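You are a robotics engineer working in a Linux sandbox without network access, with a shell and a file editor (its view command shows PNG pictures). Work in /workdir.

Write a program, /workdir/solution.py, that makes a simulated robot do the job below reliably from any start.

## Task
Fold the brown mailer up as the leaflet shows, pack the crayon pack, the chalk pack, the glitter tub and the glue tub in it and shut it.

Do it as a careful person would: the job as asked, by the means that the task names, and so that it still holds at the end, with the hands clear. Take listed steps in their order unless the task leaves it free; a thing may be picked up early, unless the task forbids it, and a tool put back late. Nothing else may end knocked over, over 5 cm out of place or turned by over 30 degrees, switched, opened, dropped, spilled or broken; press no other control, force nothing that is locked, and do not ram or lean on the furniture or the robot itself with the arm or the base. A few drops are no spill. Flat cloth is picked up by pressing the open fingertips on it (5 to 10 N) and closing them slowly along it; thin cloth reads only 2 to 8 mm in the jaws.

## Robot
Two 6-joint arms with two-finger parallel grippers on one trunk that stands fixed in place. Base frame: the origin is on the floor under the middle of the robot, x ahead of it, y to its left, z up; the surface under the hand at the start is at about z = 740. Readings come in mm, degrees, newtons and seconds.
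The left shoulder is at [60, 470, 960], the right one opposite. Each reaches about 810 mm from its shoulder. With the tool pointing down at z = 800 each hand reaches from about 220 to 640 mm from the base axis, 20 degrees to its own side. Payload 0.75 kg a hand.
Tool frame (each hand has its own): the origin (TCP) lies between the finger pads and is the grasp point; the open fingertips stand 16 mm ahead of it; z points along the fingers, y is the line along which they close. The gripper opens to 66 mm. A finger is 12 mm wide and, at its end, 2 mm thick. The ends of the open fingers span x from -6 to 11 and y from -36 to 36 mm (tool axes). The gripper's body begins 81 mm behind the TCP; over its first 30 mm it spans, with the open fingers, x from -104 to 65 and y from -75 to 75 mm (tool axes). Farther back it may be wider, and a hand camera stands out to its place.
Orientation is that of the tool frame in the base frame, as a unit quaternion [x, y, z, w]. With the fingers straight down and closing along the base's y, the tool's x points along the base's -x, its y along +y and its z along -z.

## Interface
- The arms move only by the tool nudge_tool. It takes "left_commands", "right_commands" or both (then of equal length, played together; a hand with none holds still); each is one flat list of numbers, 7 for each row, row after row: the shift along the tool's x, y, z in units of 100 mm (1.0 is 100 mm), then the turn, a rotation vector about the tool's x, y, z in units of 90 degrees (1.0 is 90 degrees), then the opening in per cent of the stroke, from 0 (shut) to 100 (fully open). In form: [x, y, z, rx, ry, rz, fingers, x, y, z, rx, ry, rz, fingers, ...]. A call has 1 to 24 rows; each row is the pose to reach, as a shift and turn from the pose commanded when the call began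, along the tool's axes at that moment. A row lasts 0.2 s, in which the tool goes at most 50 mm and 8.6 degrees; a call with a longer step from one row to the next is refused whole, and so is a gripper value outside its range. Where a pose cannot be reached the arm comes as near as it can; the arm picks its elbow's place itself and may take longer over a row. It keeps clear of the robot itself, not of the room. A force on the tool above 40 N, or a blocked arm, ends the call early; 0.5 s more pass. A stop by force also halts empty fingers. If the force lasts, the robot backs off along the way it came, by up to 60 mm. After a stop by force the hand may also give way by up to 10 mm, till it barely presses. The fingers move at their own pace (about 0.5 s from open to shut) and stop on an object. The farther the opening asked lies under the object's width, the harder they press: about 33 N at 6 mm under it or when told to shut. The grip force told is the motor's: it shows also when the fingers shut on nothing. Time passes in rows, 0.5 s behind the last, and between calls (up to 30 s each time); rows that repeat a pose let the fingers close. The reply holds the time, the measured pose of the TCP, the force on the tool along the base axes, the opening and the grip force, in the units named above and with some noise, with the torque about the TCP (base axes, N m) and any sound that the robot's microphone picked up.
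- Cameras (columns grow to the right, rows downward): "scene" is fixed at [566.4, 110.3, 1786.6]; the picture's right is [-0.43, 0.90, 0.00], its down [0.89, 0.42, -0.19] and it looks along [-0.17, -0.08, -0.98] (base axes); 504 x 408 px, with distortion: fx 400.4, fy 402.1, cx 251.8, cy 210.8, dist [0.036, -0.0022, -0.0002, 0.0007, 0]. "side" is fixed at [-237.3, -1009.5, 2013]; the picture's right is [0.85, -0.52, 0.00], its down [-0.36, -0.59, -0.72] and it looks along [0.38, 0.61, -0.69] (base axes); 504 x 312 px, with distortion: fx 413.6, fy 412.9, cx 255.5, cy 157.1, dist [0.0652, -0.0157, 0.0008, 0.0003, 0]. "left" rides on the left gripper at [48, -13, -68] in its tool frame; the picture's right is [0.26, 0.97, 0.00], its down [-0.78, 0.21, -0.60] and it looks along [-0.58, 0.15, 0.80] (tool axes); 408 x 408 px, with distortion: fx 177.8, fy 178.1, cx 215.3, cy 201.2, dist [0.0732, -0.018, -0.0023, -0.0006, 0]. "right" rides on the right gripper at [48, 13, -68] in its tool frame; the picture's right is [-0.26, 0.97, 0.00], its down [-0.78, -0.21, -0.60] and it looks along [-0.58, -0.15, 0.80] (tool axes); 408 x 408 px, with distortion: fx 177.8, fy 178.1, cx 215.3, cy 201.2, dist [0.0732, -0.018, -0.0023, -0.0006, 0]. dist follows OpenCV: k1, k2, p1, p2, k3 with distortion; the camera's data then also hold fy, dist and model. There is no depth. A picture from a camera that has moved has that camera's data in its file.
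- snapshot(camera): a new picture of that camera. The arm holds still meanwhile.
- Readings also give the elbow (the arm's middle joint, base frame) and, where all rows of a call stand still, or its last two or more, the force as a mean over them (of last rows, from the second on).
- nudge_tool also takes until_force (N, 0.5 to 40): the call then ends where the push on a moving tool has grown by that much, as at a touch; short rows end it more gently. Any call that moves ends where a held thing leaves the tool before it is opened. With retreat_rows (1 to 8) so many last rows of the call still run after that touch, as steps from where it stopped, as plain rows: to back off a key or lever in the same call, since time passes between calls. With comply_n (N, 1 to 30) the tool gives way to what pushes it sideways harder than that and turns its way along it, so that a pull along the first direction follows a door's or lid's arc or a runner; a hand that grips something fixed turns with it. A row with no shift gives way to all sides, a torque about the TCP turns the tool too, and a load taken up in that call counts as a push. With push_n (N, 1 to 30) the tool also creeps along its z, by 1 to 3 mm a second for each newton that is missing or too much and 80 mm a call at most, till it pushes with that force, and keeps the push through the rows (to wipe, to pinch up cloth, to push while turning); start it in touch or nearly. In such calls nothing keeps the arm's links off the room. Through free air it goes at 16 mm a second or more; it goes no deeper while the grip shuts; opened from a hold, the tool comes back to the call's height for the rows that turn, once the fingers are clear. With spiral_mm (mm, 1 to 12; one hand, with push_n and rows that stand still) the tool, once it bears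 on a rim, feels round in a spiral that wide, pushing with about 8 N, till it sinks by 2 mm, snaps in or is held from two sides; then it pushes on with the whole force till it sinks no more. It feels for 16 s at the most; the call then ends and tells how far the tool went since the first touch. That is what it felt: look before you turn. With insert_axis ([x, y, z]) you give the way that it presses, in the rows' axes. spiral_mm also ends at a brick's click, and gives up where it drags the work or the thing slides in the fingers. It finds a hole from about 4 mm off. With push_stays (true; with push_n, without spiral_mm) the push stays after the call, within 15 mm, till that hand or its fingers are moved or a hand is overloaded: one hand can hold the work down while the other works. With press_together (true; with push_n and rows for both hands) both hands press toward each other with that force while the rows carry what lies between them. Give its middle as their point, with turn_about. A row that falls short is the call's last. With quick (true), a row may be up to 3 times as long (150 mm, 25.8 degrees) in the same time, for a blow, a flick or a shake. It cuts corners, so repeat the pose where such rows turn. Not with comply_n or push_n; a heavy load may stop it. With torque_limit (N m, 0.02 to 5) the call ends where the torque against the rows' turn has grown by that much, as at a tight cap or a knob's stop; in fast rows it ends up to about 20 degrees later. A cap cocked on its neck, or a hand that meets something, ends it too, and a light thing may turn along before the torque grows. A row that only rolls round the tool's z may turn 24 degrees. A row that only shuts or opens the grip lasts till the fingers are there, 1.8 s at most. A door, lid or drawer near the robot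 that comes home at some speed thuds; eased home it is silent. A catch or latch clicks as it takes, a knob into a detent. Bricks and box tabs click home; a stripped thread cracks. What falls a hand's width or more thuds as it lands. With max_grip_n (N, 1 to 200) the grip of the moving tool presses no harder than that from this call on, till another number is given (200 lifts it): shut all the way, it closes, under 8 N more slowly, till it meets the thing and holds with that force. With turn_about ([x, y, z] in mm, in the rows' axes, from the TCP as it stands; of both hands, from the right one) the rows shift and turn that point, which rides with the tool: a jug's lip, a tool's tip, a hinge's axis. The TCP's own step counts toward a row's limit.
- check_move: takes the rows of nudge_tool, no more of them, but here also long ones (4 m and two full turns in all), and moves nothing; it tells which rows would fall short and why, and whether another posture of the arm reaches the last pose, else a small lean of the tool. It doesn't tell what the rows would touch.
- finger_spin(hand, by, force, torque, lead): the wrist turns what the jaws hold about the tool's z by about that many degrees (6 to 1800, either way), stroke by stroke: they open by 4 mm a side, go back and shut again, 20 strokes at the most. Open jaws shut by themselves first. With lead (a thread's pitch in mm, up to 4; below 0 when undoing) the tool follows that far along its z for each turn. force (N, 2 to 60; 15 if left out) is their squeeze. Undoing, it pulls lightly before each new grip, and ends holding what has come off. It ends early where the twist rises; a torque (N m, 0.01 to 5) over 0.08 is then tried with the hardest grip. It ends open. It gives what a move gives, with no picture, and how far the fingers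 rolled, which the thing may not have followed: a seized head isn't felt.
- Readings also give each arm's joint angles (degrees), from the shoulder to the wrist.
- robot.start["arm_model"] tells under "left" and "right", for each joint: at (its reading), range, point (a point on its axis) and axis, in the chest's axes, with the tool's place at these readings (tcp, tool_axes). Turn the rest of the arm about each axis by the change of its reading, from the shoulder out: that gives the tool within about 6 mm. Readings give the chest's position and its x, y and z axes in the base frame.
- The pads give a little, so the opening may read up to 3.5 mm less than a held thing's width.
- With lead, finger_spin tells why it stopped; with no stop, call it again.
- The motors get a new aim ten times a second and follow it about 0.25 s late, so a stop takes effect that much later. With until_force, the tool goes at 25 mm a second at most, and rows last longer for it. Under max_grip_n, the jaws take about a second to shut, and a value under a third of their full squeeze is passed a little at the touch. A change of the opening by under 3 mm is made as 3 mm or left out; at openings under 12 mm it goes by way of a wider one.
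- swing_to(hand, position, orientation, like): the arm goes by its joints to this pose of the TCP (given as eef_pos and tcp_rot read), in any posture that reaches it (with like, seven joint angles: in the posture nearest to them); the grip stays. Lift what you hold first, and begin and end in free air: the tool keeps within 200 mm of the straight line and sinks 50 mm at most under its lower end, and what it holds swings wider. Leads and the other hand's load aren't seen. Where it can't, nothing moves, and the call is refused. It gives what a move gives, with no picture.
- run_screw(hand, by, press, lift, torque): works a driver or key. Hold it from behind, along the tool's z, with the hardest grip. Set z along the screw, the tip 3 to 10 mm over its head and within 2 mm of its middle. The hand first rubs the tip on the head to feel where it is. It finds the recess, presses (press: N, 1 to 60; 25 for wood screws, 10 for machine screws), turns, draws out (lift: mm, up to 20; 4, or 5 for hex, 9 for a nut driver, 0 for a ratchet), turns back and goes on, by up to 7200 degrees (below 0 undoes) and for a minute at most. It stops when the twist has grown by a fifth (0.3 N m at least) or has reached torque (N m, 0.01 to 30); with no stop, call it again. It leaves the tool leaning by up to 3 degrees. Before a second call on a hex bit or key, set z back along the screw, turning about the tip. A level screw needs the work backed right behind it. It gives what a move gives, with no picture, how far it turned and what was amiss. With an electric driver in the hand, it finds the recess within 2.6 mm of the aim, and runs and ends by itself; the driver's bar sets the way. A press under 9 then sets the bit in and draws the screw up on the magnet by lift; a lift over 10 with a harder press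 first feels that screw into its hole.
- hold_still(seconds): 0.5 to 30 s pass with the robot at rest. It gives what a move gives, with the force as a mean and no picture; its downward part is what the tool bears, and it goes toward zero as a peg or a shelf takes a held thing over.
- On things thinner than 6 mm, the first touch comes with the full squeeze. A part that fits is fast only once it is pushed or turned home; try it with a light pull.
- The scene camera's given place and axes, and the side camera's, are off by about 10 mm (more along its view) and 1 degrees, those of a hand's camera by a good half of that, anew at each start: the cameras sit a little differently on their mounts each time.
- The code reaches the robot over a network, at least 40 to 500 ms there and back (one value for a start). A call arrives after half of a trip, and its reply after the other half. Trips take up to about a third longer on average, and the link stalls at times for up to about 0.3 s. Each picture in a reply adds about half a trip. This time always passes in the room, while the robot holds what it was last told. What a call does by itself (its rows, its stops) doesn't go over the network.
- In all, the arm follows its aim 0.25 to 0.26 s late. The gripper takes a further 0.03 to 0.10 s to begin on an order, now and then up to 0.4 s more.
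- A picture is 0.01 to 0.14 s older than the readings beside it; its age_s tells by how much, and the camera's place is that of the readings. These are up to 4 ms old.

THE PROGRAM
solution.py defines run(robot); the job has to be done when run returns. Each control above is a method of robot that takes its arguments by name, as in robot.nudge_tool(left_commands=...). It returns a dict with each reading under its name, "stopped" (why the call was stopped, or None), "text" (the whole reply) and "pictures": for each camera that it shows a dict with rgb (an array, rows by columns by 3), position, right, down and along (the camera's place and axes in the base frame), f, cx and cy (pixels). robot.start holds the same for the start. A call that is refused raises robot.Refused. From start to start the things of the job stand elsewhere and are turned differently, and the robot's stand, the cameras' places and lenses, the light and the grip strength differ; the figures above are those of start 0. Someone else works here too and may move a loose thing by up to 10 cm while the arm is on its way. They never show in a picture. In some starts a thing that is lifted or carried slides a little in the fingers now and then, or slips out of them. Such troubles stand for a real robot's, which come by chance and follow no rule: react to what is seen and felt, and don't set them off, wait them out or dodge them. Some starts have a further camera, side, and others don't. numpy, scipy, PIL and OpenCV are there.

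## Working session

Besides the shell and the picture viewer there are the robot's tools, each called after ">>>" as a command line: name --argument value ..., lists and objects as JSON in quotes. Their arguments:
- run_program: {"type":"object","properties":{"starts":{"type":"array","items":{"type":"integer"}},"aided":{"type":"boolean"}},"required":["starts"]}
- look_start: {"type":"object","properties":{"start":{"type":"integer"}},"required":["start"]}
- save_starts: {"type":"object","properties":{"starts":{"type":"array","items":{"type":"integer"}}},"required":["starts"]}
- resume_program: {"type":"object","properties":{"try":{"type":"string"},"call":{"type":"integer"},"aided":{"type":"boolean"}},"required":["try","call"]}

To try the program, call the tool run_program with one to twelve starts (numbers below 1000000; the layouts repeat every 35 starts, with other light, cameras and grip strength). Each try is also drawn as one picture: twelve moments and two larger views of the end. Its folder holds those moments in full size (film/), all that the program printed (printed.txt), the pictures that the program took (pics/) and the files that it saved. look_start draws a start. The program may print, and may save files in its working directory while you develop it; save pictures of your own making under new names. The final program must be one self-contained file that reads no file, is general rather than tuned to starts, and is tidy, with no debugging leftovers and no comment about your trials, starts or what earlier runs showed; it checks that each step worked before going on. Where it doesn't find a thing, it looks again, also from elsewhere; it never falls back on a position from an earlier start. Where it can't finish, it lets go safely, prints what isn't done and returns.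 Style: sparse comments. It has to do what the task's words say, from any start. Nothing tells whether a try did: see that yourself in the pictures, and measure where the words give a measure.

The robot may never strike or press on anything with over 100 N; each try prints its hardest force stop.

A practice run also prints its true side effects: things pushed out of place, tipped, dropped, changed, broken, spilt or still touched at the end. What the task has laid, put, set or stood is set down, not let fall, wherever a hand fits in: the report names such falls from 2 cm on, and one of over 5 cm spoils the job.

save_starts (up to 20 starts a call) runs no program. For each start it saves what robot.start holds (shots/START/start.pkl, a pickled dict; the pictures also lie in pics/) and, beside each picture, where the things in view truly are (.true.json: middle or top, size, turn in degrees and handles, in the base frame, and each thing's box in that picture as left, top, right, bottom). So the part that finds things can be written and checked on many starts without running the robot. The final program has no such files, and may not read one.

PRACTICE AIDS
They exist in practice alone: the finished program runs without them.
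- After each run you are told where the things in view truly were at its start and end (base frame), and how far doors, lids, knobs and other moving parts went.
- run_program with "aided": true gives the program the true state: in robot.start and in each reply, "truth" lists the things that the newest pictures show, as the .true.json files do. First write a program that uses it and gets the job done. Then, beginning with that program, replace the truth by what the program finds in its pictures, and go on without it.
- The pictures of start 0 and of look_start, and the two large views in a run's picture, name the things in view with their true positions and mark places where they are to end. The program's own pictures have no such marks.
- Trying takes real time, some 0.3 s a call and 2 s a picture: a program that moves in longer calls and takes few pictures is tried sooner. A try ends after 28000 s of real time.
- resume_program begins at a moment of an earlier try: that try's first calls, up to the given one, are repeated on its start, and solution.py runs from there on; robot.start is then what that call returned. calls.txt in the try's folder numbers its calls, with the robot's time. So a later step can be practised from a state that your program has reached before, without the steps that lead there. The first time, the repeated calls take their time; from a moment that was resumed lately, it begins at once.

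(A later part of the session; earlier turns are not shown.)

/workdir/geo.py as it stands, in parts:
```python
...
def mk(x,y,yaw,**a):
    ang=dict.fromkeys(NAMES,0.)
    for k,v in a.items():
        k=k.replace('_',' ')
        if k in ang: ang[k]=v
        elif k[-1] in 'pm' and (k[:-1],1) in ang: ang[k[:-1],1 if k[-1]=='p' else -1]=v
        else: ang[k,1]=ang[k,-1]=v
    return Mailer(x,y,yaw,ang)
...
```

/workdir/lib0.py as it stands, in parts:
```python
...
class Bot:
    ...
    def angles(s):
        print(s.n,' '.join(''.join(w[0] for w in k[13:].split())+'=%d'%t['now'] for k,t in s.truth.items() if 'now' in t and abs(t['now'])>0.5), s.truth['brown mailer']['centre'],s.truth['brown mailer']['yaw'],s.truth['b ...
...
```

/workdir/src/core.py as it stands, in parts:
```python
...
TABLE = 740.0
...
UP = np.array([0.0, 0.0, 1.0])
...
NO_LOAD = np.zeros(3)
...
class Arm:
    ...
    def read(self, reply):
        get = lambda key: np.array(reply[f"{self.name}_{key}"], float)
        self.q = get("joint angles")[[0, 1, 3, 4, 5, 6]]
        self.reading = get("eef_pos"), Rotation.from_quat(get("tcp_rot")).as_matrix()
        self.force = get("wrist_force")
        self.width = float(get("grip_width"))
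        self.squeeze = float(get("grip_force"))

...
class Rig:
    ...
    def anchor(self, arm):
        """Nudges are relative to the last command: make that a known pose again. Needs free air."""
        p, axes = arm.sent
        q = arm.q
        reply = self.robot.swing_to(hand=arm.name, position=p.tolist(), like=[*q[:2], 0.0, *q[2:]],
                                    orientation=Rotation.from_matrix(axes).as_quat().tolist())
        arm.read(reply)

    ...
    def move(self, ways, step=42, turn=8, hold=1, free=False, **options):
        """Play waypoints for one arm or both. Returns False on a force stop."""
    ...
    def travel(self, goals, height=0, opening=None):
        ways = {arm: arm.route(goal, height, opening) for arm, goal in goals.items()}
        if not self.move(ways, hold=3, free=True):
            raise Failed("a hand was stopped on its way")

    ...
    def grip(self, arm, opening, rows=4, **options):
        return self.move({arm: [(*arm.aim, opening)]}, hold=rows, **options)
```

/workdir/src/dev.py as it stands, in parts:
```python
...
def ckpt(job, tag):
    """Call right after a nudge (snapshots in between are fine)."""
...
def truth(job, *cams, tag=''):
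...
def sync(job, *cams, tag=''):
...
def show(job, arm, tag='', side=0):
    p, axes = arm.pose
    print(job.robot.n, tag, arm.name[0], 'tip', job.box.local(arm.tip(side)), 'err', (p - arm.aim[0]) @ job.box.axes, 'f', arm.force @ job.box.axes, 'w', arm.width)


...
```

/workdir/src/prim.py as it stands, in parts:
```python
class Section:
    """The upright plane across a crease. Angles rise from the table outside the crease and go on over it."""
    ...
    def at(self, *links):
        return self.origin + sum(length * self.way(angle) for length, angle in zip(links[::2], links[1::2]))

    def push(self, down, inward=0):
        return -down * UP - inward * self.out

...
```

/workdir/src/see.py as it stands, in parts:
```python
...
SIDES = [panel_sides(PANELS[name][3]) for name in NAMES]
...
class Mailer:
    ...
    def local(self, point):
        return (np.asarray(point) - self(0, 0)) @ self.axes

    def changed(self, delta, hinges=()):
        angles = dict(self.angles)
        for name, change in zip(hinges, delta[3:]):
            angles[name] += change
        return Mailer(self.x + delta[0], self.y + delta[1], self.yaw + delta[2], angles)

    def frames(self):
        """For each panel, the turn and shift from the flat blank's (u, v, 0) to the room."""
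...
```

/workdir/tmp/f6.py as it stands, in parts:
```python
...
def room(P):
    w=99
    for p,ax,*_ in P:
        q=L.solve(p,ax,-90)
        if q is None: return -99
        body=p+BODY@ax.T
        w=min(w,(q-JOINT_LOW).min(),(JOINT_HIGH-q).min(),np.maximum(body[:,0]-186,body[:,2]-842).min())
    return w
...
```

```bash
cd /workdir; cat src/see.py src/task.py src/dev.py; cat mk.sh
```

```text
# ---------------------------------------------------------------- the mailer's shape

def mirrored(half):
    return half + [(-u, v) for u, v in half[::-1]]


def cut_panels():
    """name: (parent, a point on the crease, the flat panel's way out from it, convex outline)"""
    tuck = [(86.3, 244.3), (86.3, 279), (81, 292.5), (67, 298.7)]
    panels = {
        "floor": (None, (0, 0), (0, 1), mirrored([(103.3, -62.5), (103.3, 62.5)])),
        "front": ("floor", (0, -61.5), (0, -1), mirrored([(100, -124), (100, -61.5)])),
        "back": ("floor", (0, 61.5), (0, 1), mirrored([(100, 61.5), (100, 124.6)])),
        "lid": ("back", (0, 124.6), (0, 1), mirrored([(92, 124.6), (92, 244.3)])),
        "tuck": ("lid", (0, 244.3), (0, 1), mirrored(tuck)),
    }
    ear = [(100, 65), (155.5, 65), (155.5, 106), (131, 119.7), (100, 122)]
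    wing = [(92, 126.5), (103, 130), (115, 136.5), (133, 158), (144.3, 178), (144.3, 217.3), (92, 235.3)]
    for s in (1, -1):
        for name, parent, u, outline in (
                ("outer", "floor", 103.3, [(103.3, -62.7), (166.3, -62.7), (166.3, 62.7), (103.3, 62.7)]),
                ("top", ("outer", s), 166.3, [(166.3, -58.5), (173.1, -58.4), (173.1, 58.4), (166.3, 58.5)]),
                ("inner", ("top", s), 173.1, [(173.1, -58.4), (232.3, -55.8), (232.3, 55.8), (173.1, 58.4)]),
                ("front ear", "front", 100, [(a, -b) for a, b in ear[::-1]]),
                ("back ear", "back", 100, ear),
                ("wing", "lid", 92, wing)):
            panels[name, s] = parent, (s * u, 0), (s, 0), [(s * a, b) for a, b in outline[::s]]
    return panels


PANELS = cut_panels()
NAMES = list(PANELS)
HALF_THICK = 1.5


def panel_sides(outline):
    a = np.array(outline, float)
    along = np.roll(a, -1, 0) - a
    length = np.linalg.norm(along, axis=1)
    along /= length[:, None]
    return a, along, np.column_stack([along[:, 1], -along[:, 0]]), length


SIDES = [panel_sides(PANELS[name][3]) for name in NAMES]


def edge_samples(spacing=6):
    """Rows of panel, u, v, outward u, outward v, and whether the edge is a slot's."""
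    rows = []
    for index, (name, sides) in enumerate(zip(NAMES, SIDES)):
        for corner, along, out, length in zip(*sides):
            n = int((length - 3) / spacing)
            for t in (np.arange(n) + 0.5) / max(n, 1) * (length - 3) + 1.5:
                u, v = corner + along * t
                notch = name == "front" and abs(u) < 13 and v < -120
                tab = abs(u) > 232 and 20 < abs(v) < 46
                if not notch and not tab:
                    rows.append((index, u, v, *out, 0))
    rows += [(0, s * u, t * v, s * d, 0, 1) for s in (1, -1) for t in (1, -1)
             for u, d in ((92.7, 1), (97.3, -1)) for v in (24, 30, 36, 42)]
    return np.array(rows)


SAMPLES = edge_samples()


class Mailer:
    def __init__(self, x, y, yaw, angles=None):
        self.x, self.y, self.yaw = x, y, yaw
        self.angles = dict(angles or dict.fromkeys(NAMES, 0.0))
        self.axes = rot(UP, yaw)
        self.u, self.v = self.axes[:, 0], self.axes[:, 1]

    def __call__(self, u, v, w=0.0):
        return np.array([self.x, self.y, TABLE]) + self.axes @ [u, v, w]

    def local(self, point):
        return (np.asarray(point) - self(0, 0)) @ self.axes

    def changed(self, delta, hinges=()):
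        angles = dict(self.angles)
        for name, change in zip(hinges, delta[3:]):
            angles[name] += change
        return Mailer(self.x + delta[0], self.y + delta[1], self.yaw + delta[2], angles)

    def frames(self):
        """For each panel, the turn and shift from the flat blank's (u, v, 0) to the room."""
        out = {None: (self.axes, self(0, 0, HALF_THICK))}
        for name, (parent, (u, v), (du, dv), _) in PANELS.items():
            axes, origin = out[parent]
            fold, pivot = spin(np.array([dv, -du, 0]) * self.angles[name]), np.array([u, v, 0.0])
            out[name] = axes @ fold, origin + axes @ (pivot - fold @ pivot)
        return np.array([out[n][0] for n in NAMES]), np.array([out[n][1] for n in NAMES])

    def point(self, name, u, v, w=0.0):
        axes, origins = self.frames()
        return origins[NAMES.index(name)] + axes[NAMES.index(name)] @ [u, v, w]

    def hits(self, eye, points):
        """How far along each ray (1 at its point) each panel is met; inf where it is missed."""
        out = []
        for axes, origin, (corner, _, normal, _) in zip(*self.frames(), SIDES):
            start, ray = (eye - origin) @ axes, (points - eye) @ axes
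            t = -start[2] / np.where(np.abs(ray[:, 2]) < 1e-6, 1e-6, ray[:, 2])
            spot = start[:2] + t[:, None] * ray[:, :2]
            inside = (spot @ normal.T - (corner * normal).sum(1) < 0.5).all(1)
            out.append(np.where(inside & (t > 0), t, np.inf))
        return np.array(out).T


# ---------------------------------------------------------------- pictures

def sample(image, pixels):
    return map_coordinates(image, [pixels[..., 1], pixels[..., 0]], order=1, mode="nearest")


def dot(a, b):
    return (a * b).sum(-1)


class View:
    def __init__(self, picture, arm=None):
        self.picture, self.arm, self.rgb = picture, arm, picture["rgb"]
        self.given = np.array(picture["position"]), np.column_stack([picture[k] for k in ("right", "down", "along")])
        if arm:
            self.q, self.tool = arm.q.copy(), arm.reading
        smooth = cv2.GaussianBlur(self.rgb.astype(np.float32), (0, 0), 0.7)
        self.warmth = np.log((smooth[..., 0] + 8) / (smooth[..., 2] + 8))
        self.light = smooth.mean(2)
        self.pose = self.given

    def placed(self, mount, cal=None):
        """The camera's true pose, for an error of its mount and a calibration of its arm."""
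        p, axes = self.given
        if not self.arm:
            return p + mount[:3], spin(mount[3:]) @ axes
        tool = self.tool[1]
        return self.arm.correct(self.q, p + tool @ mount[:3], spin(tool @ mount[3:]) @ axes, cal)

    def project(self, points, pose=None):
        p, axes = pose or self.pose
        local = (points - p) @ axes
        depth = np.maximum(local[..., 2], 1e-3)
        x, y = np.clip(local[..., 0] / depth, -2, 2), np.clip(local[..., 1] / depth, -2, 2)
        c = self.picture
        k1, k2, p1, p2 = c.get("dist", np.zeros(4))[:4]
        r2 = np.minimum(x * x + y * y, 3.5)
        k = 1 + k1 * r2 + k2 * r2 * r2
        return np.stack([c["f"] * (x * k + 2 * p1 * x * y + p2 * (r2 + 2 * x * x)) + c["cx"],
                         c.get("fy", c["f"]) * (y * k + 2 * p2 * x * y + p1 * (r2 + 2 * y * y)) + c["cy"]], -1)

    def holds(self, pixels, border=3):
        return ((pixels > border) & (pixels < np.array(self.rgb.shape[1::-1]) - 1 - border)).all(-1)

    def from_above(self, image, corner, size, scale, height):
        """An image resampled on a level plane; rows run along x and columns along y."""
        x, y = np.meshgrid(*(c + scale * np.arange(n) for c, n in zip(corner, size)), indexing="ij")
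        pixels = self.project(np.stack([x, y, np.full_like(x, height)], -1)).astype(np.float32)
        return cv2.remap(image, pixels[..., 0], pixels[..., 1], cv2.INTER_LINEAR)

    def card_or_table(self):
        """+1 for card, -1 for the bare table and 0 for anything dark."""
        bright = self.light > 0.38 * np.percentile(self.light, 90)
        counts, edges = np.histogram(self.warmth[bright], 24, (-0.35, 0.25))
        table = edges[np.convolve(counts, [1, 2, 1], "same").argmax()]
        return (np.clip((self.warmth - table - 0.27) / 0.12, -1, 1) * bright).astype(np.float32)


def peaks(strength, offsets, floor):
    """For each row, the place of the highest peak to a fraction of a step, and whether it counts."""
    rows, best = np.arange(len(strength)), strength.argmax(1)
    top = strength[rows, best]
    near = (best[:, None] + np.arange(-3, 4)).clip(0, len(offsets) - 1)
    weight = np.maximum(strength[rows[:, None], near] - 0.5 * top[:, None], 0) + 1e-9
    return dot(weight, offsets[near]) / weight.sum(1), (top > floor) & (best > 0) & (best < len(offsets) - 1)


def image_normals(view, pose, points, tangents):
    pixels = view.project(points, pose)
    along = view.project(points + 0.2 * tangents, pose) - pixels
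    return pixels, along[:, ::-1] * [-1, 1] / (np.linalg.norm(along, axis=1, keepdims=True) + 1e-9)


class Outline:
    """The card's edges against the table or the room, as found near where a view should show them."""

    def __init__(self, view, mailer, reach):
        eye = view.pose[0]
        index = SAMPLES[:, 0].astype(int)
        axes, origins = (a[index] for a in mailer.frames())
        local = np.column_stack([SAMPLES[:, 1:3], np.zeros(len(index))])
        middle = origins + np.einsum("nij,nj->ni", axes, local)
        out, face = np.einsum("nij,nj->ni", axes[:, :, :2], SAMPLES[:, 3:5]), axes[:, :, 2]
        tangent, distance = np.cross(face, out), np.linalg.norm(middle - eye, axis=1)
        across = np.cross(tangent, middle - eye)
        across *= (np.sign(dot(across, out)) / np.linalg.norm(across, axis=1))[:, None]
        local[:, 2] = np.where(dot(across, face) > 0, 1, -1) * np.where(dot(face, eye - middle) * dot(across, face) > 0, 1.5, 0.8)
        points = middle + face * local[:, 2:]
        pixels, normals = image_normals(view, view.pose, points, tangent)
        normals *= np.sign(dot(normals, view.project(points + across) - pixels))[:, None]
        beside = mailer.hits(eye, points + across * (0.8 + 2.5 * distance / view.picture["f"])[:, None])
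        slot = SAMPLES[:, 5] > 0
        beside[slot, 0] = np.inf
        self.expected = (np.isinf(beside).all(1) & view.holds(pixels) & (dot(across, out) > 0.12)
                         & ~(slot & (distance > 2 * view.picture["f"])))
        offsets = np.arange(-reach - 3, reach + 3.1, 0.5)
        line = pixels[self.expected, None] + normals[self.expected, None] * offsets[:, None]
        warmth, light = sample(view.warmth, line), sample(view.light, line)
        clear = (light[:, 12:] > np.maximum(0.7 * light[:, :-12], 40)) & (warmth[:, :-12] - warmth[:, 12:] > 0.16)
        strength = (warmth[:, 4:-8] - warmth[:, 8:-4]) * cv2.dilate(clear.astype(np.uint8), np.ones((1, 5)))
        found, good = peaks(strength * (1 - 0.3 * (offsets[6:-6] / reach) ** 2), offsets[6:-6], 0.08)
        keep = np.flatnonzero(self.expected)[good]
        self.view, self.index, self.local, self.normals = view, index[keep], local[keep], normals[keep]
        self.pixels = pixels[keep] + self.normals * found[good, None]

    def misfit(self, frames, pose):
        points = frames[1][self.index] + np.einsum("nij,nj->ni", frames[0][self.index], self.local)
        return dot(self.view.project(points, pose) - self.pixels, self.normals)


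def adjust(misfit, x, spread, scale, rounds=3, noise=0.7):
    """Robust least squares with a prior about zero. Returns the parameters and their deviations."""
    for _ in range(rounds):
        error = misfit(x)
        slope = np.column_stack([(misfit(x + 0.02 * e) - error) / 0.02 for e in np.eye(len(x))])
        weight = 1 / (1 + (error / scale) ** 2) / noise ** 2
        normal = slope.T @ (slope * weight[:, None]) + np.diag(spread ** -2.0)
        x = x - np.linalg.solve(normal, slope.T @ (weight * error) + x / spread ** 2)
    return x, np.sqrt(np.diag(np.linalg.inv(normal)))


def match_blank(view, yaws, middle, reach, scale=4.0):
    """The flat blank's best place in a view, and the share of its pattern that agrees."""
    half = 100
    steps = half + int(reach / scale)
    corner = np.array(middle[:2]) - steps * scale
    seen = view.from_above(view.card_or_table(), corner, (2 * steps + 1,) * 2, scale, TABLE + 3)
    best = -1, None
    for yaw in yaws:
        shape = np.zeros((2 * half + 1,) * 2, np.uint8)
        for corners, *_ in SIDES:
            spots = corners @ rot(UP, yaw)[:2, :2].T / scale + half
            cv2.fillConvexPoly(shape, np.round(spots[:, ::-1] * 16).astype(np.int32), 1, shift=4)
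        ring = np.ones((11, 11))
        pattern = cv2.erode(shape, ring) * -0.6 + 2.0 * shape - cv2.dilate(shape, ring)
        score = cv2.matchTemplate(seen, pattern.astype(np.float32), cv2.TM_CCORR) / np.abs(pattern).sum()
        i, j = np.unravel_index(score.argmax(), score.shape)
        if score[i, j] > best[0]:
            best = score[i, j], Mailer(*(corner + scale * (np.array([i, j]) + half)), yaw)
    return best[::-1]


def finger_edges(width):
    """Points and directions along the fingers' outlines, in the tool frame."""
    points, tangents = [], []
    for a, b, n in (((16.5, 17.9, -20), (9.7, 3.2, 13.8), 14), ((7.5, 0.05, 16.3), (1, 0.05, 15.8), 5),
                    ((-1.66, 0.34, 12.95), (-23, 6.3, -45), 16)):
        points.append(np.linspace(a, b, n) + [0, width / 2, 0])
        tangents.append(np.tile(unit(np.subtract(b, a)), (n, 1)))
    points, tangents = np.vstack(points), np.vstack(tangents)
    return np.vstack([points, points * [1, -1, 1]]), np.vstack([tangents, tangents * [-1, 1, -1]])


def find_mount(views, width):
    """How a hand camera sits on its gripper, from the open fingers in its pictures."""
    view, light = views[0], np.mean([v.light for v in views], 0)
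    (p, axes), (eye, look) = view.tool, view.given
    pose = lambda m: (axes.T @ (eye - p) + m[:3], spin(m[3:]) @ axes.T @ look)
    points, tangents = finger_edges(width)
    normals = image_normals(view, pose(np.zeros(6)), points, tangents)[1]
    shifts = np.stack(np.meshgrid(*[np.arange(-20, 20.1, 2)] * 3), -1).reshape(-1, 1, 3)
    pixels = view.project(points - shifts, pose(np.zeros(6)))
    contrast = np.clip(sample(light, pixels + 3 * normals) - sample(light, pixels - 3 * normals), -50, 50)
    inside = view.holds(pixels)
    mount = np.r_[shifts[(dot(contrast, inside) / (inside.sum(1) + 15)).argmax(), 0], 0, 0, 0]
    for reach in (10, 6, 3):
        pixels, normals = image_normals(view, pose(mount), points, tangents)
        offsets = np.arange(-reach - 1, reach + 1.1, 0.5)
        profile = sample(light, pixels[:, None] + normals[:, None] * offsets[:, None])
        found, good = peaks(profile[:, 4:] - profile[:, :-4], offsets[2:-2], 12)
        good &= view.holds(pixels)
        misfit = lambda m: (dot(view.project(points, pose(m)) - pixels, normals) - found)[good]
        mount = adjust(misfit, mount, np.array([7, 7, 7, 0.5, 0.5, 0.5]), reach / 4, noise=0.4)[0]
    if (np.abs(misfit(mount)) < 1).sum() < 35:
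        raise Failed("a hand camera does not show its fingers")
    return mount


ARM_SPREAD = np.array([1, 1, 1, 2.5, 2.5, 3.5, 4, 4, 2, 0.4, 0.4, 0.1])
SCENE_SPREAD = np.array([10, 10, 15, 1, 1, 1.0])


def calibrate(arms, scene, views, blank):
    """Fit both arms' errors, the scene camera's and the blank's place to pictures of the flat blank."""
    for arm in arms:
        arm.mount = find_mount([v for v in views if v.arm is arm], arm.width)
    mounts = {arm: arm.mount for arm in arms}
    spread = np.r_[40, 40, 5, SCENE_SPREAD, np.tile(np.r_[ARM_SPREAD, 0.3, 0.3, 0.3, 0.3, 0.3, 0.3], 2)]
    part = {arm: slice(9 + 18 * i, 27 + 18 * i) for i, arm in enumerate(arms)}

    def placed(view, x):
        if not view.arm:
            return view.placed(x[3:9])
        return view.placed(mounts[view.arm] + x[part[view.arm]][12:], x[part[view.arm]][:12])

    def misfit(x):
        frames = blank.changed(x).frames()
        return np.concatenate([o.misfit(frames, placed(o.view, x)) for o in outlines])

    x, outlines = np.zeros(len(spread)), []
    for view in [scene] + views:
        view.pose = placed(view, x)
        outlines.append(lock_on(view, blank.changed(x)))
        x = adjust(misfit, x, spread, 6 if len(outlines) < 7 else 3, rounds=2)[0]
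    for reach in (5, 3):
        for view in [scene] + views:
            view.pose = placed(view, x)
        outlines = [Outline(view, blank.changed(x), reach) for view in [scene] + views]
        x = adjust(misfit, x, spread, 0.7)[0]
    frames = blank.changed(x).frames()
    for arm in arms:
        agree = [(np.abs(o.misfit(frames, placed(o.view, x))) < 1).sum() for o in outlines if o.view.arm is arm]
        if sum(n > 40 for n in agree) < 3:
            raise Failed(f"the {arm.name} hand's pictures do not agree on the blank")
        arm.cal, arm.mount = x[part[arm]][:12], mounts[arm] + x[part[arm]][12:]
    return x[3:9], blank.changed(x)


def lock_on(view, blank):
    """The flat blank's edges in a view whose pose is only roughly known."""
    found = match_blank(view, blank.yaw + np.arange(-9, 10, 3), blank(0, 0), 60)[0]
    back = blank.axes @ found.axes.T
    p, axes = blank(0, 0) + back @ (view.pose[0] - found(0, 0)), back @ view.pose[1]
    pose = lambda m: (p + m[:3], spin(m[3:]) @ axes)
    m, frames = np.zeros(6), blank.frames()
    for reach in (10, 7, 5, 3):
        view.pose = pose(m)
        outline = Outline(view, blank, reach)
        m = adjust(lambda m: outline.misfit(frames, pose(m)), m, np.array([10, 10, 10, 2.5, 2.5, 2.5]), reach / 4)[0]
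    return outline


# ---------------------------------------------------------------- the job

CLEAR = 1010.0


class Job(Rig):
    def __init__(self, robot):
        super().__init__(robot)
        self.box = None
        self.scene_mount = np.zeros(6)

    def park(self, *arms, height=CLEAR):
        self.travel({arm: (np.array([250, -600.0 * arm.sign, CLEAR]), DOWN) for arm in arms}, height, OPEN)

    def look(self, arm=None):
        view = View(self.snapshot(arm.name if arm else "scene"), arm)
        view.pose = view.placed(arm.mount, arm.cal) if arm else view.placed(self.scene_mount)
        return view

    def survey_poses(self, arm, blank):
        """Hand poses of many orientations, each where its camera shows the most of the blank."""
        start = View(self.robot.start["pictures"][arm.name])
        p, axes = Arm(arm.name, self.robot.start).reading
        eye, look = axes.T @ (start.given[0] - p), axes.T @ start.given[1]
        edges = blank(0, 0) + SAMPLES[:, 1:3] @ blank.axes.T[:2]
        for twist, outward, sideways, height in ((0, 5, 0, 170), (-55, 30, 20, 110), (-105, 15, -10, 120),
                                                 (0, 40, -15, 90), (55, 10, -25, 110), (105, 30, 10, 120)):
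            best = 0, None
            for x in range(290, 521, 38):
                for y in np.arange(-300, 201, 50) + blank.y:
                    p = np.array([x, y, TABLE + height])
                    axes = rot(UP, heading(p - arm.shoulder)) @ spin([sideways, -outward, 0]) @ rot(UP, twist) @ DOWN
                    if arm.solve(p, axes, 8) is None or (p - 120 * axes[:, 2])[0] < 250:
                        continue
                    pose = p + axes @ eye, axes @ look
                    seen = start.holds(start.project(edges, pose), 40) & ((edges - pose[0]) @ pose[1][:, 2] > 0)
                    score = seen @ (1 / np.linalg.norm(edges - pose[0], axis=1))
                    if score > best[0]:
                        best = score, (p, axes)
            if best[1]:
                yield best[1]

    def survey(self):
        for arm in self.arms:
            self.anchor(arm)
        self.park(*self.arms)
        scene = self.look()
        blank, score = match_blank(scene, np.arange(-180, 180, 4), (350, 150), 400)
        if score < 0.5:
            raise Failed("the flat mailer is not to be seen")
        views = {arm: [] for arm in self.arms}
        for arm in self.arms:
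            for pose in list(self.survey_poses(arm, blank)):
                self.travel({arm: pose}, TABLE + 120)
                views[arm].append(self.look(arm))
            self.park(arm, height=0)
        self.scene_mount, self.box = calibrate(self.arms, scene, [v for p in zip(*views.values()) for v in p], blank)
        for arm in self.arms:
            arm.aim = arm.pose

    def refit(self, views, hinges=(), reaches=(8, 4, 3), spread=(4, 4, 1.5), bend=15):
        """Move the mailer's model onto its outline in the views."""
        x = np.zeros(3 + len(hinges))
        for reach in reaches:
            outlines = [Outline(view, self.box.changed(x, hinges), reach) for view in views]

            def misfit(x):
                frames = self.box.changed(x, hinges).frames()
                return np.concatenate([o.misfit(frames, o.view.pose) for o in outlines])

            x, deviation = adjust(misfit, x, np.r_[spread, [bend] * len(hinges)], reach / 4)
        self.box = self.box.changed(x, hinges)
        return x, deviation, (np.abs(misfit(x)) < 1).sum(), sum(o.expected.sum() for o in outlines)


# ================================================================ DEV
import pickle, glob, os, time, traceback
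np.set_printoptions(precision=1, suppress=True, linewidth=170)
SHORT = lambda k: ''.join(w[0] for w in k[13:].split())


class Spy:
    def __init__(s, robot):
        s.robot, s.start, s.Refused, s.n, s.last = robot, robot.start, robot.Refused, 0, robot.start
        s.truth = {t['name']: t for t in robot.start.get('truth', [])}
        s.fresh = set(s.truth); s.log = []

    def __getattr__(s, name):
        def call(**kw):
            r = getattr(s.robot, name)(**kw)
            s.n += 1
            if 'left_eef_pos' in r: s.last = r
            if name == 'snapshot':
                s.truth.update({t['name']: t for t in r.get('truth', [])}); s.fresh |= {t['name'] for t in r.get('truth', [])}
            else: s.fresh = set()
            if r.get('stopped'): print('STOP', s.n, r['stopped'][:110])
            for line in r['text'].split('\n'):
                if not line.startswith(('clock', 'left_', 'right_', 'chest', 'left joints', 'right joints', 'taken', 'stopped in', 'stops so far', 'every row')):
                    print('  TXT', s.n, line[:200])
            return r
        return call


def freeze(x):
    if isinstance(x, Mailer): return ('Mailer', x.x, x.y, x.yaw, x.angles)
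    return x


def thaw(x):
    if isinstance(x, tuple) and len(x) and isinstance(x[0], str) and x[0] == 'Mailer': return Mailer(*x[1:])
    return x


def ckpt(job, tag):
    """Call right after a nudge (snapshots in between are fine)."""
    spy = job.robot
    job.nudge(left_commands=[0] * 6 + [float(job.left.opening * 100 / OPEN)])
    st = dict(job={k: freeze(v) for k, v in vars(job).items() if k not in ('robot', 'left', 'right', 'arms')},
              arms=[dict(vars(a)) for a in job.arms], n=spy.n, tag=tag, start=spy.start if spy.n0 == 0 else spy.first, truth=spy.truth)
    pickle.dump(st, open('ck_%09.2f_%d.pkl' % (spy.last['clock'], sum(spy.last['left_eef_pos'])), 'wb'))
    print('CKPT', tag, 'call', spy.n, 't %.0f' % spy.last['clock'])


def restore(robot):
    spy = Spy(robot); spy.n0 = 0
    job = Job(spy)
    if robot.start['clock'] < 1: return job, None
    near = lambda f: abs(float(os.path.basename(f).split('_')[1]) - robot.start['clock'])
    files = [f for f in sorted(glob.glob('/workdir/runs/*/ck_*.pkl'))[::-1] if near(f) < 3]
    sts = [pickle.load(open(f, 'rb')) for f in files]
    gap = lambda st: sum(np.abs(d['reading'][0] - a.reading[0]).sum() for d, a in zip(st['arms'], job.arms))
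    st = min(sts, key=gap)
    print('resumed', st['tag'], 'gap %.1f' % gap(st))
    vars(job).update({k: thaw(v) for k, v in st['job'].items()})
    for a, d in zip(job.arms, st['arms']):
        vars(a).update(d); a.read(robot.start)
        if 'load' not in d: a.opening *= 0.66
    spy.n = spy.n0 = st['n']; spy.first = spy.start = st['start']; spy.truth = {**st['truth'], **spy.truth}
    return job, st['tag']


def truth(job, *cams, tag=''):
    spy = job.robot
    for c in cams or ('scene',): job.look(getattr(job, c, None))
    if not spy.truth: return
    t = spy.truth['brown mailer']
    print(spy.n, tag, ' '.join(SHORT(k) + '=%.0f' % v['now'] for k, v in spy.truth.items() if k in spy.fresh and 'now' in v and abs(v['now']) > 0.5),
          '|', t['centre'], t['yaw'], t['tilt'])


def sync(job, *cams, tag=''):
    truth(job, *cams, tag=tag)
    T = job.robot.truth; t = T['brown mailer']
    angles = dict(job.box.angles)
    for k in NAMES[1:]:
        side, n = ('', k) if isinstance(k, str) else ('right ' if k[1] > 0 else 'left ', k[0])
        full = 'brown mailer ' + side + {'front': 'front wall', 'back': 'back wall', 'tuck': 'tuck flap', 'outer': 'outer wall', 'top': 'wall top', 'inner': 'inner wall', 'wing': 'lid wing'}.get(n, n)
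        if full in job.robot.fresh: angles[k] = T[full]['now']
    off = getattr(job, 'off', (2, 2, 0.3))
    job.box = Mailer(t['centre'][0] + off[0], t['centre'][1] + off[1], t['yaw'] + off[2], angles)


def show(job, arm, tag='', side=0):
    p, axes = arm.pose
    print(job.robot.n, tag, arm.name[0], 'tip', job.box.local(arm.tip(side)), 'err', (p - arm.aim[0]) @ job.box.axes, 'f', arm.force @ job.box.axes, 'w', arm.width)


LOG = []
_look = Job.look
def logged_look(job, arm=None):
    view = _look(job, arm)
    spy = job.robot
    LOG.append(dict(n=spy.n, cam=arm.name if arm else 'scene', picture=view.picture, pose=view.pose, box=freeze(job.box),
                    truth={k: spy.truth[k] for k in spy.fresh}, arms=[(a.pose, a.width) for a in job.arms]))
    return view
Job.look = logged_look


MOVES = []
_move = Rig.move
def logged_move(job, ways, **kw):
    ok = _move(job, ways, **kw)
    r = job.robot.last
    for a in ways:
        MOVES.append(dict(n=job.robot.n, arm=a.name, ok=ok, sent=a.sent, reading=a.reading, q=a.q, f=a.force, t=r[a.name + '_wrist_torque'], aim=a.aim, pose=a.pose))
    return ok
Rig.move = logged_move


def run(robot):
    job, tag = restore(robot)
    try:
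        experiment(job, tag)
    except Exception:
        print(traceback.format_exc()[-900:])
    pickle.dump(LOG, open('log.pkl', 'wb')); pickle.dump(MOVES, open('moves.pkl', 'wb'))
#!/bin/bash
# mk.sh exp.py : dev build
cd /workdir; cat src/core.py src/see.py src/task.py src/prim.py src/dev.py ${1:-exp.py} > solution.py; python3 -c "import ast;ast.parse(open('/workdir/solution.py').read())"
```

```bash
cd /workdir; cat runs/034_start27/printed.txt | cut -c1-260; ls runs/034_start27; cat geo.py; cat old/exp_031.py
```

```text
resumed carried gap 0.4
65   | [364.0, 299.0, 742.0] -17.0 0
carry 12.274170432878623 1 -20 (array([ 0.4,  1.8, -0.3]), np.int64(51))
75 carried w 20.9 20.0  | [343.0, 387.0, 742.0] 4.0 0
carry 7.355198951356222 1 -20 (array([-1.2,  2.7,  0.2]), np.int64(29))
85 carried w 20.7 19.6  | [329.0, 389.0, 742.0] 20.0 0
carry 13.08224879682615 -1 20 (array([-1.8, -2.7, -0. ]), np.int64(5))
STOP 93 stopped in row 4 (left hand): the force on the tool passed its limit at 40 N (the readings are from after the 
97 carried w 40.0 38.2  | [336.0, 385.0, 742.0] 26.0 0
carry 17.552048783228116 -1 20 (array([-2. , -3.3, -0.6]), np.int64(9))
STOP 105 stopped in row 4 (left hand): the force on the tool passed its limit at 40 N (the readings are from after the 
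109 carried w 43.6 38.5  | [339.0, 380.0, 742.0] 27.0 0
carry 18.95750546222183 -1 20 (array([-1.8, -2.5, -0.3]), np.int64(11))
STOP 118 stopped in row 4 (left hand): the force on the tool passed its limit at 40 N (the readings are from after the 
122 carried w 39.1 38.2  | [340.0, 379.0, 742.0] 28.0 0
carry 19.765593230619032 -1 20 (array([-1.6, -2.8,  0.2]), np.int64(5))
STOP 131 stopped in row 4 (left hand): the force on the tool passed its limit at 40 N (the readings are from after the 
135 carried w 44.5 41.2  | [344.0, 376.0, 742.0] 31.0 0
carry 22.248298941150438 -1 20 (array([-2.2, -2.9, -0.4]), np.int64(10))
STOP 141 stopped in row 4 (left hand): the force on the tool passed its limit at 40 N (the readings are from after the 
145 carried w 42.7 38.3  | [349.0, 373.0, 742.0] 35.0 0
carry 25.47422880642671 -1 20 (array([-1.8, -2.6, -0.4]), np.int64(16))
STOP 154 stopped in row 6 (left hand): the force on the tool passed its limit at 40 N (the readings are from after the 
158 carried w 40.0 38.2  | [366.0, 365.0, 742.0] 47.0 0
carry 30.083206024244724 -1 20 (array([-2.2, -2.4, -0.3]), np.int64(28))
STOP 164 stopped in row 11 (left hand): the force on the tool passed its limit at 40 N (the readings are from after the
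168 carried w 43.6 38.2  | [398.0, 349.0, 742.0] 73.0 0
carry 36.29566075035139 1 20 (array([-1.5,  2.3,  0.1]), np.int64(48))
179 carried w 38.2 38.2  | [417.0, 347.0, 742.0] 89.0 0
CKPT at C call 180 t 344
(array([-1.2,  0.9, -0.1]), np.int64(20))
187 closed 11.7 l tip [  0.5 -49.8   1.4] err [ 0.8  2.8 -1.8] f [ -2.  -12.3  26.3] w 64.4
188 tilt l tip [ -0.  -47.1   2.7] err [ 0.2  8.6 -8.4] f [-1.1 -2.6 22.8] w 42.8
189  fw=14 | [405.0, 348.0, 742.0] 90.0 0
192 set fw=14 | [408.0, 349.0, 742.0] 90.0 0
196 closing l tip [  1.1 -54.7  11.1] err [ 0.9 -7.8  7.3] f [ -3.9 -13.4  11.9] w 38.9
197  fw=25 | [385.0, 353.0, 742.0] 89.0 0
198 clasped l tip [  0.3 -58.2  16.6] err [  0.2 -11.7  13. ] f [ -3.1 -12.3  18.8] w 30.2
199  fw=31 | [383.0, 353.0, 742.0] 88.0 0
200  fw=31 | [383.0, 353.0, 742.0] 88.0 0
CKPT clasped call 201 t 380
-3.1236348011155997
202  l tip [  -1.2 -147.6   60.7] err [-1.1  2.7 -5.2] f [ -4.9 -10.4  -5.4] w 2.5
203  fw=99 bw=4 | [483.0, 350.0, 749.0] 86.0 5
204  l tip [  -0.1 -153.2   99.7] err [ 0.   3.9 -9.8] f [-4.6 -8.6 -7. ] w 2.5
205  fw=118 bw=8 | [514.0, 349.0, 787.0] 87.0 19
206  l tip [   1.8 -108.   105.9] err [  1.8   8.5 -17. ] f [-0.2 -1.4  4.4] w 2.3
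207  fw=128 bw=7 | [477.0, 353.0, 799.0] 87.0 22
208  l tip [  3.2 -48.4 104.2] err [  3.2   4.8 -13.3] f [-3.8 -5.4 -9.4] w 2.5
209  fw=130 bw=6 | [420.0, 356.0, 799.0] 87.0 23
210  l tip [ 1.8  9.9 60.1] err [ 1.8  0.8 -7.1] f [-2.1 -3.4  5.4] w 2.7
211  row=-1 rfe=-4 fw=138 bw=8 low=-1 lfe=-4 | [358.0, 357.0, 763.0] 87.0 14
213  row=-1 rfe=-1 fw=101 bw=4 low=-1 lfe=-1 | [466.0, 352.0, 802.0] 87.0 18
216  rfe=-1 fw=108 lfe=-1 | [447.0, 353.0, 742.0] 88.0 0
CKPT rolled call 217 t 399
calls.txt
ck_000343.60_1690.pkl
ck_000379.90_1595.pkl
ck_000398.80_1635.pkl
film
film.png
log.pkl
moves.pkl
pics
printed.txt
solution.py
# dev: collision + station search.  exec(open('geo.py').read())
import pickle
exec(open('/workdir/solution.py').read())
S0=pickle.load(open('/workdir/shots/0/start.pkl','rb'))
L=Arm('left',S0); R=Arm('right',S0)
def _box(x0,x1,y0,y1,z0,z1,d=7):
    g=np.stack(np.meshgrid(*[np.linspace(a,b,max(2,int(abs(b-a)/d)+1)) for a,b in ((x0,x1),(y0,y1),(z0,z1))],indexing='ij'),-1)
    m=np.ones(g.shape[:3],bool); m[1:-1,1:-1,1:-1]=False
    return g[m]
PARTS=dict(rail=_box(-28,28,-75,75,-110,-78),body=_box(-35,35,-30,30,-230,-110),d405=np.vstack([_box(-125,-60,-22,22,-150,-97),_box(-104,-28,-15,15,-125,-97)]),cam=_box(28,68,-25,25,-95,-68))
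def finger(side,w,h0=0):
    P=[]
    for h in np.arange(h0,95,4.):
        hh=min(h,74); yi=0.1*hh; yo=np.interp(h,(0,36,56,76),(2.3,18,25,28))
        P.append(_box(-0.7-0.365*hh,9.3+0.2*hh,side*(w/2+yi),side*(w/2+yo),16-h,16-h,5))
    return np.vstack(P)
def card_dist(box,P):
    out={}
    for name,axes,origin,(corner,_,normal,_) in zip(NAMES,*box.frames(),SIDES):
        l=(P-origin)@axes
        d=np.maximum((l[:,:2]@normal.T-(corner*normal).sum(1)).max(1),0)
        out[name]=(np.hypot(d,np.maximum(np.abs(l[:,2])-2.5,0))).min()
    return out
def clear(box,pose,h0=None,thr=12):
    p,axes,w=pose[0],pose[1],(pose[2] if len(pose)>2 else 66)
    parts=dict(PARTS)
    if h0 is not None: parts.update({'f+':finger(1,w,h0),'f-':finger(-1,w,h0)})
    s=[]
    for k,Q in parts.items():
        P=p+Q@axes.T
        if P[:,2].min()-TABLE<thr: s.append('%s/table %.0f'%(k,P[:,2].min()-TABLE))
        s+=['%s/%s %.0f'%(k,n if isinstance(n,str) else n[0]+'+-'[n[1]<0],d) for n,d in card_dist(box,P).items() if d<(thr if k[0]!='f' else 2)]
    return ', '.join(s)
def mk(x,y,yaw,**a):
    ang=dict.fromkeys(NAMES,0.)
    for k,v in a.items():
        k=k.replace('_',' ')
        if k in ang: ang[k]=v
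        elif k[-1] in 'pm' and (k[:-1],1) in ang: ang[k[:-1],1 if k[-1]=='p' else -1]=v
        else: ang[k,1]=ang[k,-1]=v
    return Mailer(x,y,yaw,ang)
def stations(fn,xs=range(300,501,50),ys=(250,350,450),yaws=range(-180,180,20),arm=None):
    print('      '+' '.join('%4d'%a for a in yaws))
    for y in ys:
        for x in xs:
            r=[(arm or L).room(fn(mk(x,y,a))) for a in yaws]
            print(x,y,' '.join('%4d'%v if v>=0 else '   .' for v in r))
class Section:
    """The upright plane across a crease. Angles rise from the table outside the crease and go on over it."""

    def __init__(self, box, u, v, out, flip=None):
        self.origin, self.out = box(u, v, HALF_THICK), box.axes @ [*out, 0]
        self.flip = flip or (1 if np.cross(self.out, UP) @ (self.origin - [60, 470, 0]) < 0 else -1)

    def way(self, angle):
        return self.out * cos(angle) + UP * sin(angle)

    def at(self, *links):
        return self.origin + sum(length * self.way(angle) for length, angle in zip(links[::2], links[1::2]))

    def hand(self, point, angle, width=0, finger=0, load=NO_LOAD):
        """The hand pointing back along an angle, with its inner (+1) or outer (-1) fingertip at a point."""
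        axes = tool_axes(-self.way(angle), self.way(angle + 90) * self.flip)
        return (*put(fingertip(finger * self.flip, width), point, axes), width, load)


def prise(job, A, where, length, grip, press, tilt, gap=2.5):
    s = Section(job.box, *where)
    inside = 66 - gap - length
    hand = lambda d, w, t, width, load=NO_LOAD: s.hand(s.at(-d, 0, w, 90), 88.2 + t, width, 1, load)
    job.travel({A: hand(inside, 80, 0, 66)[:2]}, TABLE + 110, OPEN)
    print(job.refit([job.look(A)], spread=(6, 6, 2), reaches=(14, 8, 5, 3))[::2])
    s = Section(job.box, *where)
    job.move({A: [hand(inside, 7, 0, 66)]}, step=12, hold=2, free=True); job.settle(A)
    job.move({A: [hand(inside, 1.5, 0, 66), hand(inside, 1.5, 0, 66, -press * UP)]}, step=3, hold=1)
    job.grip(A, 46, rows=6, max_grip_n=grip)
    w = A.width
    inside = -(A.tip(s.flip) - s.origin) @ s.out
    show(job, A, 'closed %.1f' % inside, s.flip)
    job.move({A: [(*hand(inside, 1.5, t, w)[:2], 46, -press * UP) for t in np.linspace(0, tilt, 8)[1:]]}, step=4, turn=4, hold=0); show(job, A, 'tilt', s.flip)
    truth(job, A.name)
    job.move({A: [(*hand(inside, 1.5, tilt - 8, w)[:2], w, NO_LOAD), hand(inside, 4.5, 20, 66), hand(inside, 8, 5, 66), hand(inside, 50, 0, 66)]}, step=8, turn=6, hold=1, max_grip_n=200)


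def scoop(job, A, where, angle, length):
    s = Section(job.box, *where)
    depth = length * sin(angle) - 3.5
    low = lambda d, w: s.hand(s.at(length * cos(angle) - d, 0, w, 90), 44, 30, -1)
    job.travel({A: low(-10, 10)[:2]}, TABLE + 90, 30); job.settle(A)
    job.move({A: [low(-6, 0.5), low(depth, 0.5)]}, step=6, hold=1); show(job, A, 'under', -s.flip)
    r = length - 1.4 * depth - 2
    job.move({A: [(*s.hand(s.at(r, angle + 8), 44, 12)[:2], 12), s.hand(s.at(r, 40), 44, 0)]}, step=3, hold=3, max_grip_n=200); show(job, A, 'gripped')
    return s, r


def front(job, L):
    where = (45, -61.5, (0, -1))
    s, r = scoop(job, L, where, job.box.angles['front'], 62.5); truth(job, 'left', tag='r %.0f' % r)
    swing = lambda r, a0, a1, press=4: [s.hand(s.at(r, a), a + 3, 0, 0, -press * UP) for a in np.linspace(a0, a1, 8)]
    job.move({L: swing(r, 42, 78)}, hold=0); truth(job, 'left')
    job.move({L: swing(r, 75, 42, 0) + [s.hand(s.at(r, 40), 44, 18), s.hand(s.at(r, 40), 44, 18), s.hand(s.at(24, 40), 44, 18), s.hand(s.at(24, 40), 44, 0)]}, step=6, hold=3); show(job, L, 'regrip'); truth(job, 'left')
    job.move({L: swing(24, 42, 90, 5)}, hold=0); show(job, L); truth(job, 'left')
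    job.move({L: swing(24, 90, 135, 7)}, hold=1); show(job, L); truth(job, 'left')
    job.move({L: swing(24, 135, 75, 0) + [s.hand(s.at(24, 72), 75, 24), s.hand(s.at(28, 72), 75, 24), s.hand(s.at(85, 72), 80, 30)]}, step=10, hold=1)


def experiment(job, tag):
    L, R = job.arms
    job.anchor(L)
    sync(job)
    prise(job, L, (0, -61.5, (0, -1)), 51.5, 10, 22, 40, gap=5)
    sync(job, 'left', 'scene', tag='set'); ckpt(job, 'front prised')
    front(job, L)
    sync(job, 'left', 'scene', tag='set'); ckpt(job, 'front up')
    prise(job, L, (0, 244.3, (0, 1)), 54.4, 9, 20, 46)
    sync(job, 'left', 'scene', tag='set'); ckpt(job, 'tuck prised')
```

View /workdir/start0/pics/000_scene.png

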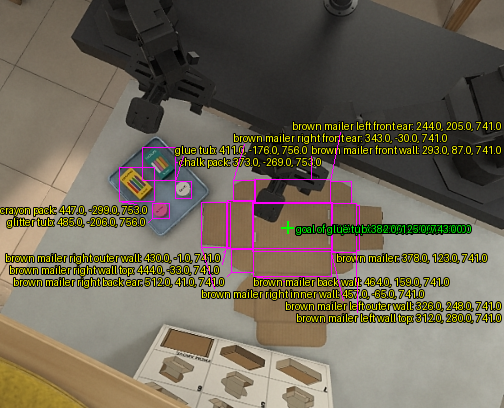

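```bash
cd /workdir
ls runs/034_start27/film; python3 - <<'EOF'
from PIL import Image
im=Image.open('/workdir/runs/034_start27/film.png'); print(im.size)
EOF
```

```text
00_133s.png
01_155s.png
02_175s.png
03_202s.png
04_226s.png
05_263s.png
06_285s.png
07_323s.png
08_343s.png
09_385s.png
10_390s.png
11_399s.png
(1280, 1000)
```

View /workdir/runs/034_start27/film.png

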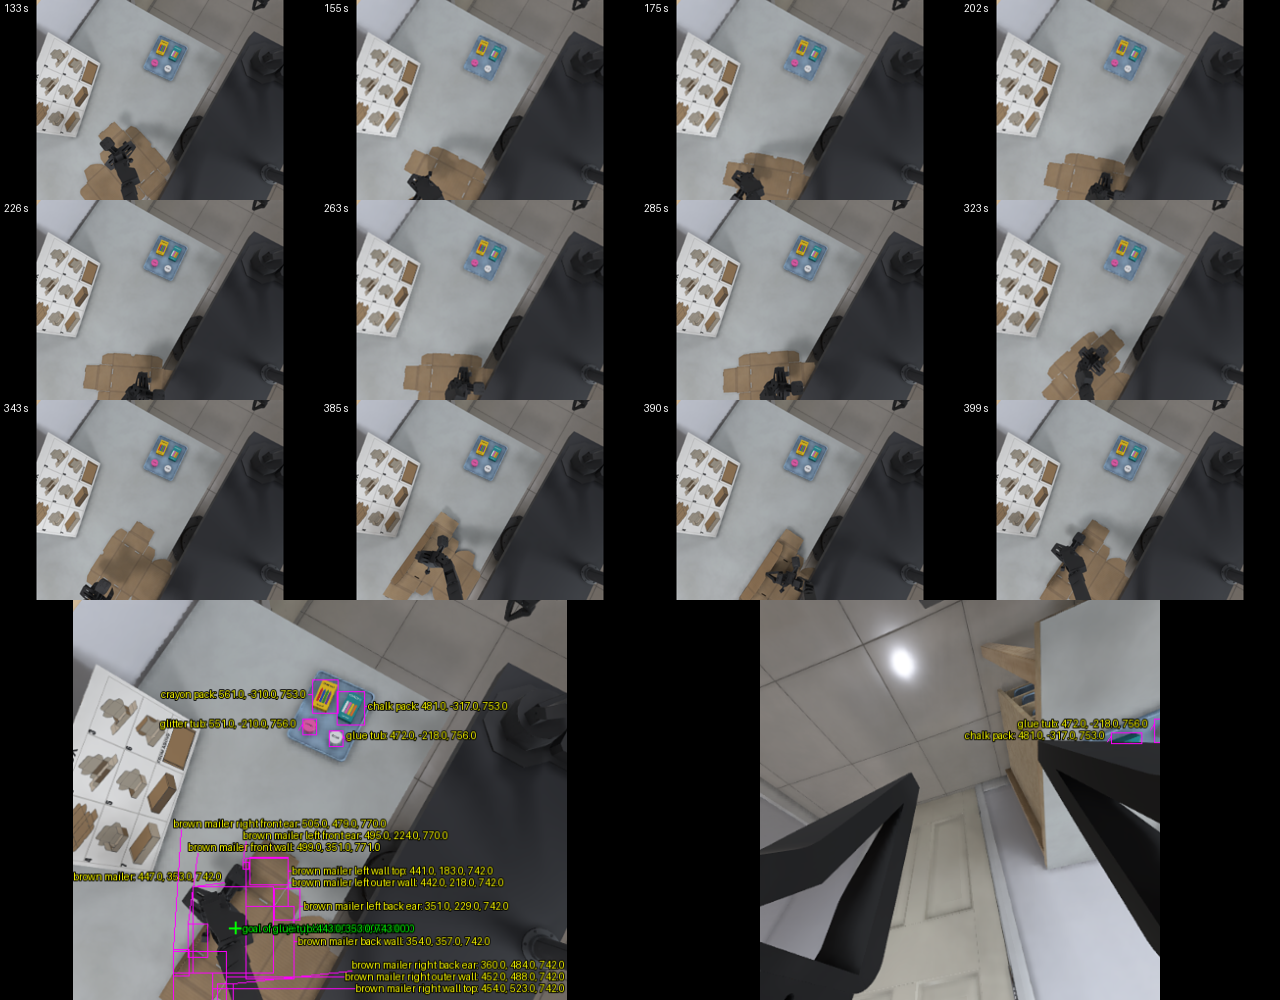

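```bash
cd /workdir; cp exp.py old/exp_034.py; cat >> src/prim.py <<'EOF'


def kept_clear(m):
    """The mailer, moved out from the robot's stand if it would touch it."""
    axes, origins = m.frames()
    near = min((o + corner @ a[:, :2].T)[:, 0].min() for a, o, (corner, *_) in zip(axes, origins, SIDES))
    return m.changed([max(0, 126 - near), 0, 0])


def haul(job, A, x, y, yaw, lift=2):
    b = job.box
    p, axes = b.local(A.aim[0]), b.axes.T @ A.aim[1]
    n = int(abs(yaw - b.yaw) / 8) + 3
    places = [kept_clear(b.changed([(x - b.x) * t, (y - b.y) * t, (yaw - b.yaw) * t])) for t in np.arange(1, n + 1) / n]
    way = [(m(*p) + lift * UP, m.axes @ axes, None, NO_LOAD) for m in places]
    job.move({A: [(A.aim[0] + lift * UP, A.aim[1], None, NO_LOAD)] + way + [(places[-1](*p), way[-1][1])]}, step=25, turn=7, hold=2)
    job.box = places[-1]


def fork(job, A, s, angle, r, top=62, width=36):
    job.travel({A: s.hand(s.at(top + 22, angle), angle + 3, width)[:2]}, TABLE + 130, width)
    job.move({A: [s.hand(s.at(r, angle), angle + 3, width)]}, step=22, hold=2, free=True)
    job.grip(A, 0, rows=3, max_grip_n=200)


def unfork(job, A, back=75, width=30):
    p, axes = A.aim
    job.move({A: [(p, axes, width, NO_LOAD)] * 3 + [(p - back * axes[:, 2], axes)]}, step=25, hold=0)
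EOF
cat > exp.py <<'EOF'
ROLL = ((15, 100, 2, 0), (30, 113, 2, 0), (45, 128, 3, 0), (60, 144, 5, 1), (70, 152, 9, 2), (80, 159, 13, 3), (90, 162, 14, 3),
        (100, 162, 14, 2), (110, 161, 14, 1), (120, 161, 14, 0), (130, 161, 14, 0), (140, 161, 14, 0), (148, 162, 14, 0))


def roll_poses(box, flip, lean, slide, after):
    s = Section(box, 0, 61.5, (0, -1), flip, lean)
    hand = lambda floor, angle, out, load=NO_LOAD: s.hand(s.at(out, 0, 123, floor, 3, angle), angle, 0, 0, load)
    up = [hand(a, t, slide * min(1, a / 45), s.push(n, h)) for a, t, n, h in ROLL]
    down = [hand(a, t, slide, s.push(n)) for a, t, n in ((135, 160, 10), (120, 155, 7), (105, 146, 5), (90, 132, 3), (80, 122, 1))]
    down += [hand(a, t, after + (slide - after) * f) for a, t, f in ((60, 108, 0.9), (40, 96, 0.7), (20, 90, 0.35), (0, 90, 0))]
    return up, down


def experiment(job, tag):
    L, R = job.arms
    job.anchor(L)
    sync(job, 'left', 'scene')
    flip, lean = -1, 18
    if tag == 'front up':
        fork(job, L, Section(job.box, 0, -61.5, (0, -1), 1), job.box.angles['front'], 14); show(job, L, 'forked')
        haul(job, L, 425, 350, 90); show(job, L, 'hauled'); print(job.box.x, job.box.y, job.box.yaw)
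        unfork(job, L); sync(job, 'left', 'scene')
        fork(job, L, Section(job.box, 0, -61.5, (0, -1), flip, lean), job.box.angles['front'], 3); show(job, L, 'forked')
        sync(job, 'left'); ckpt(job, 'clasped')
    up, down = roll_poses(job.box, flip, lean, 155, 20)
    print(L.room(up + down))
    for part in (up[:2], up[2:4], up[4:6], up[6:9], up[9:]):
        job.move({L: part}, step=22, turn=5, hold=1); show(job, L); truth(job, 'scene')
    job.move({L: down[:5]}, step=22, turn=5, hold=1); truth(job, 'scene')
    job.move({L: down[5:]}, step=22, turn=5, hold=2); sync(job, 'scene', 'left'); ckpt(job, 'rolled')
EOF
./mk.sh; cat > tmp/c.py <<'EOF'
exec(open('/workdir/geo.py').read())
up,down=roll_poses(mk(428,350,90),-1,18,155,20)
print([round(L.room([p])) for p in up+down])
for y in (280,320,380):
  up,down=roll_poses(mk(428,y,90),-1,18,155,20); print(y,L.room(up+down))
EOF
python3 tmp/c.py
```

```text
[29, 32, 33, 34, 40, 40, 41, 42, 41, 38, 36, 24, 13, 33, 39, 40, 34, 38, 35, 25, 23, 24]
280 13.494495272857023
320 13.494495272857023
380 13.494495272857023
```

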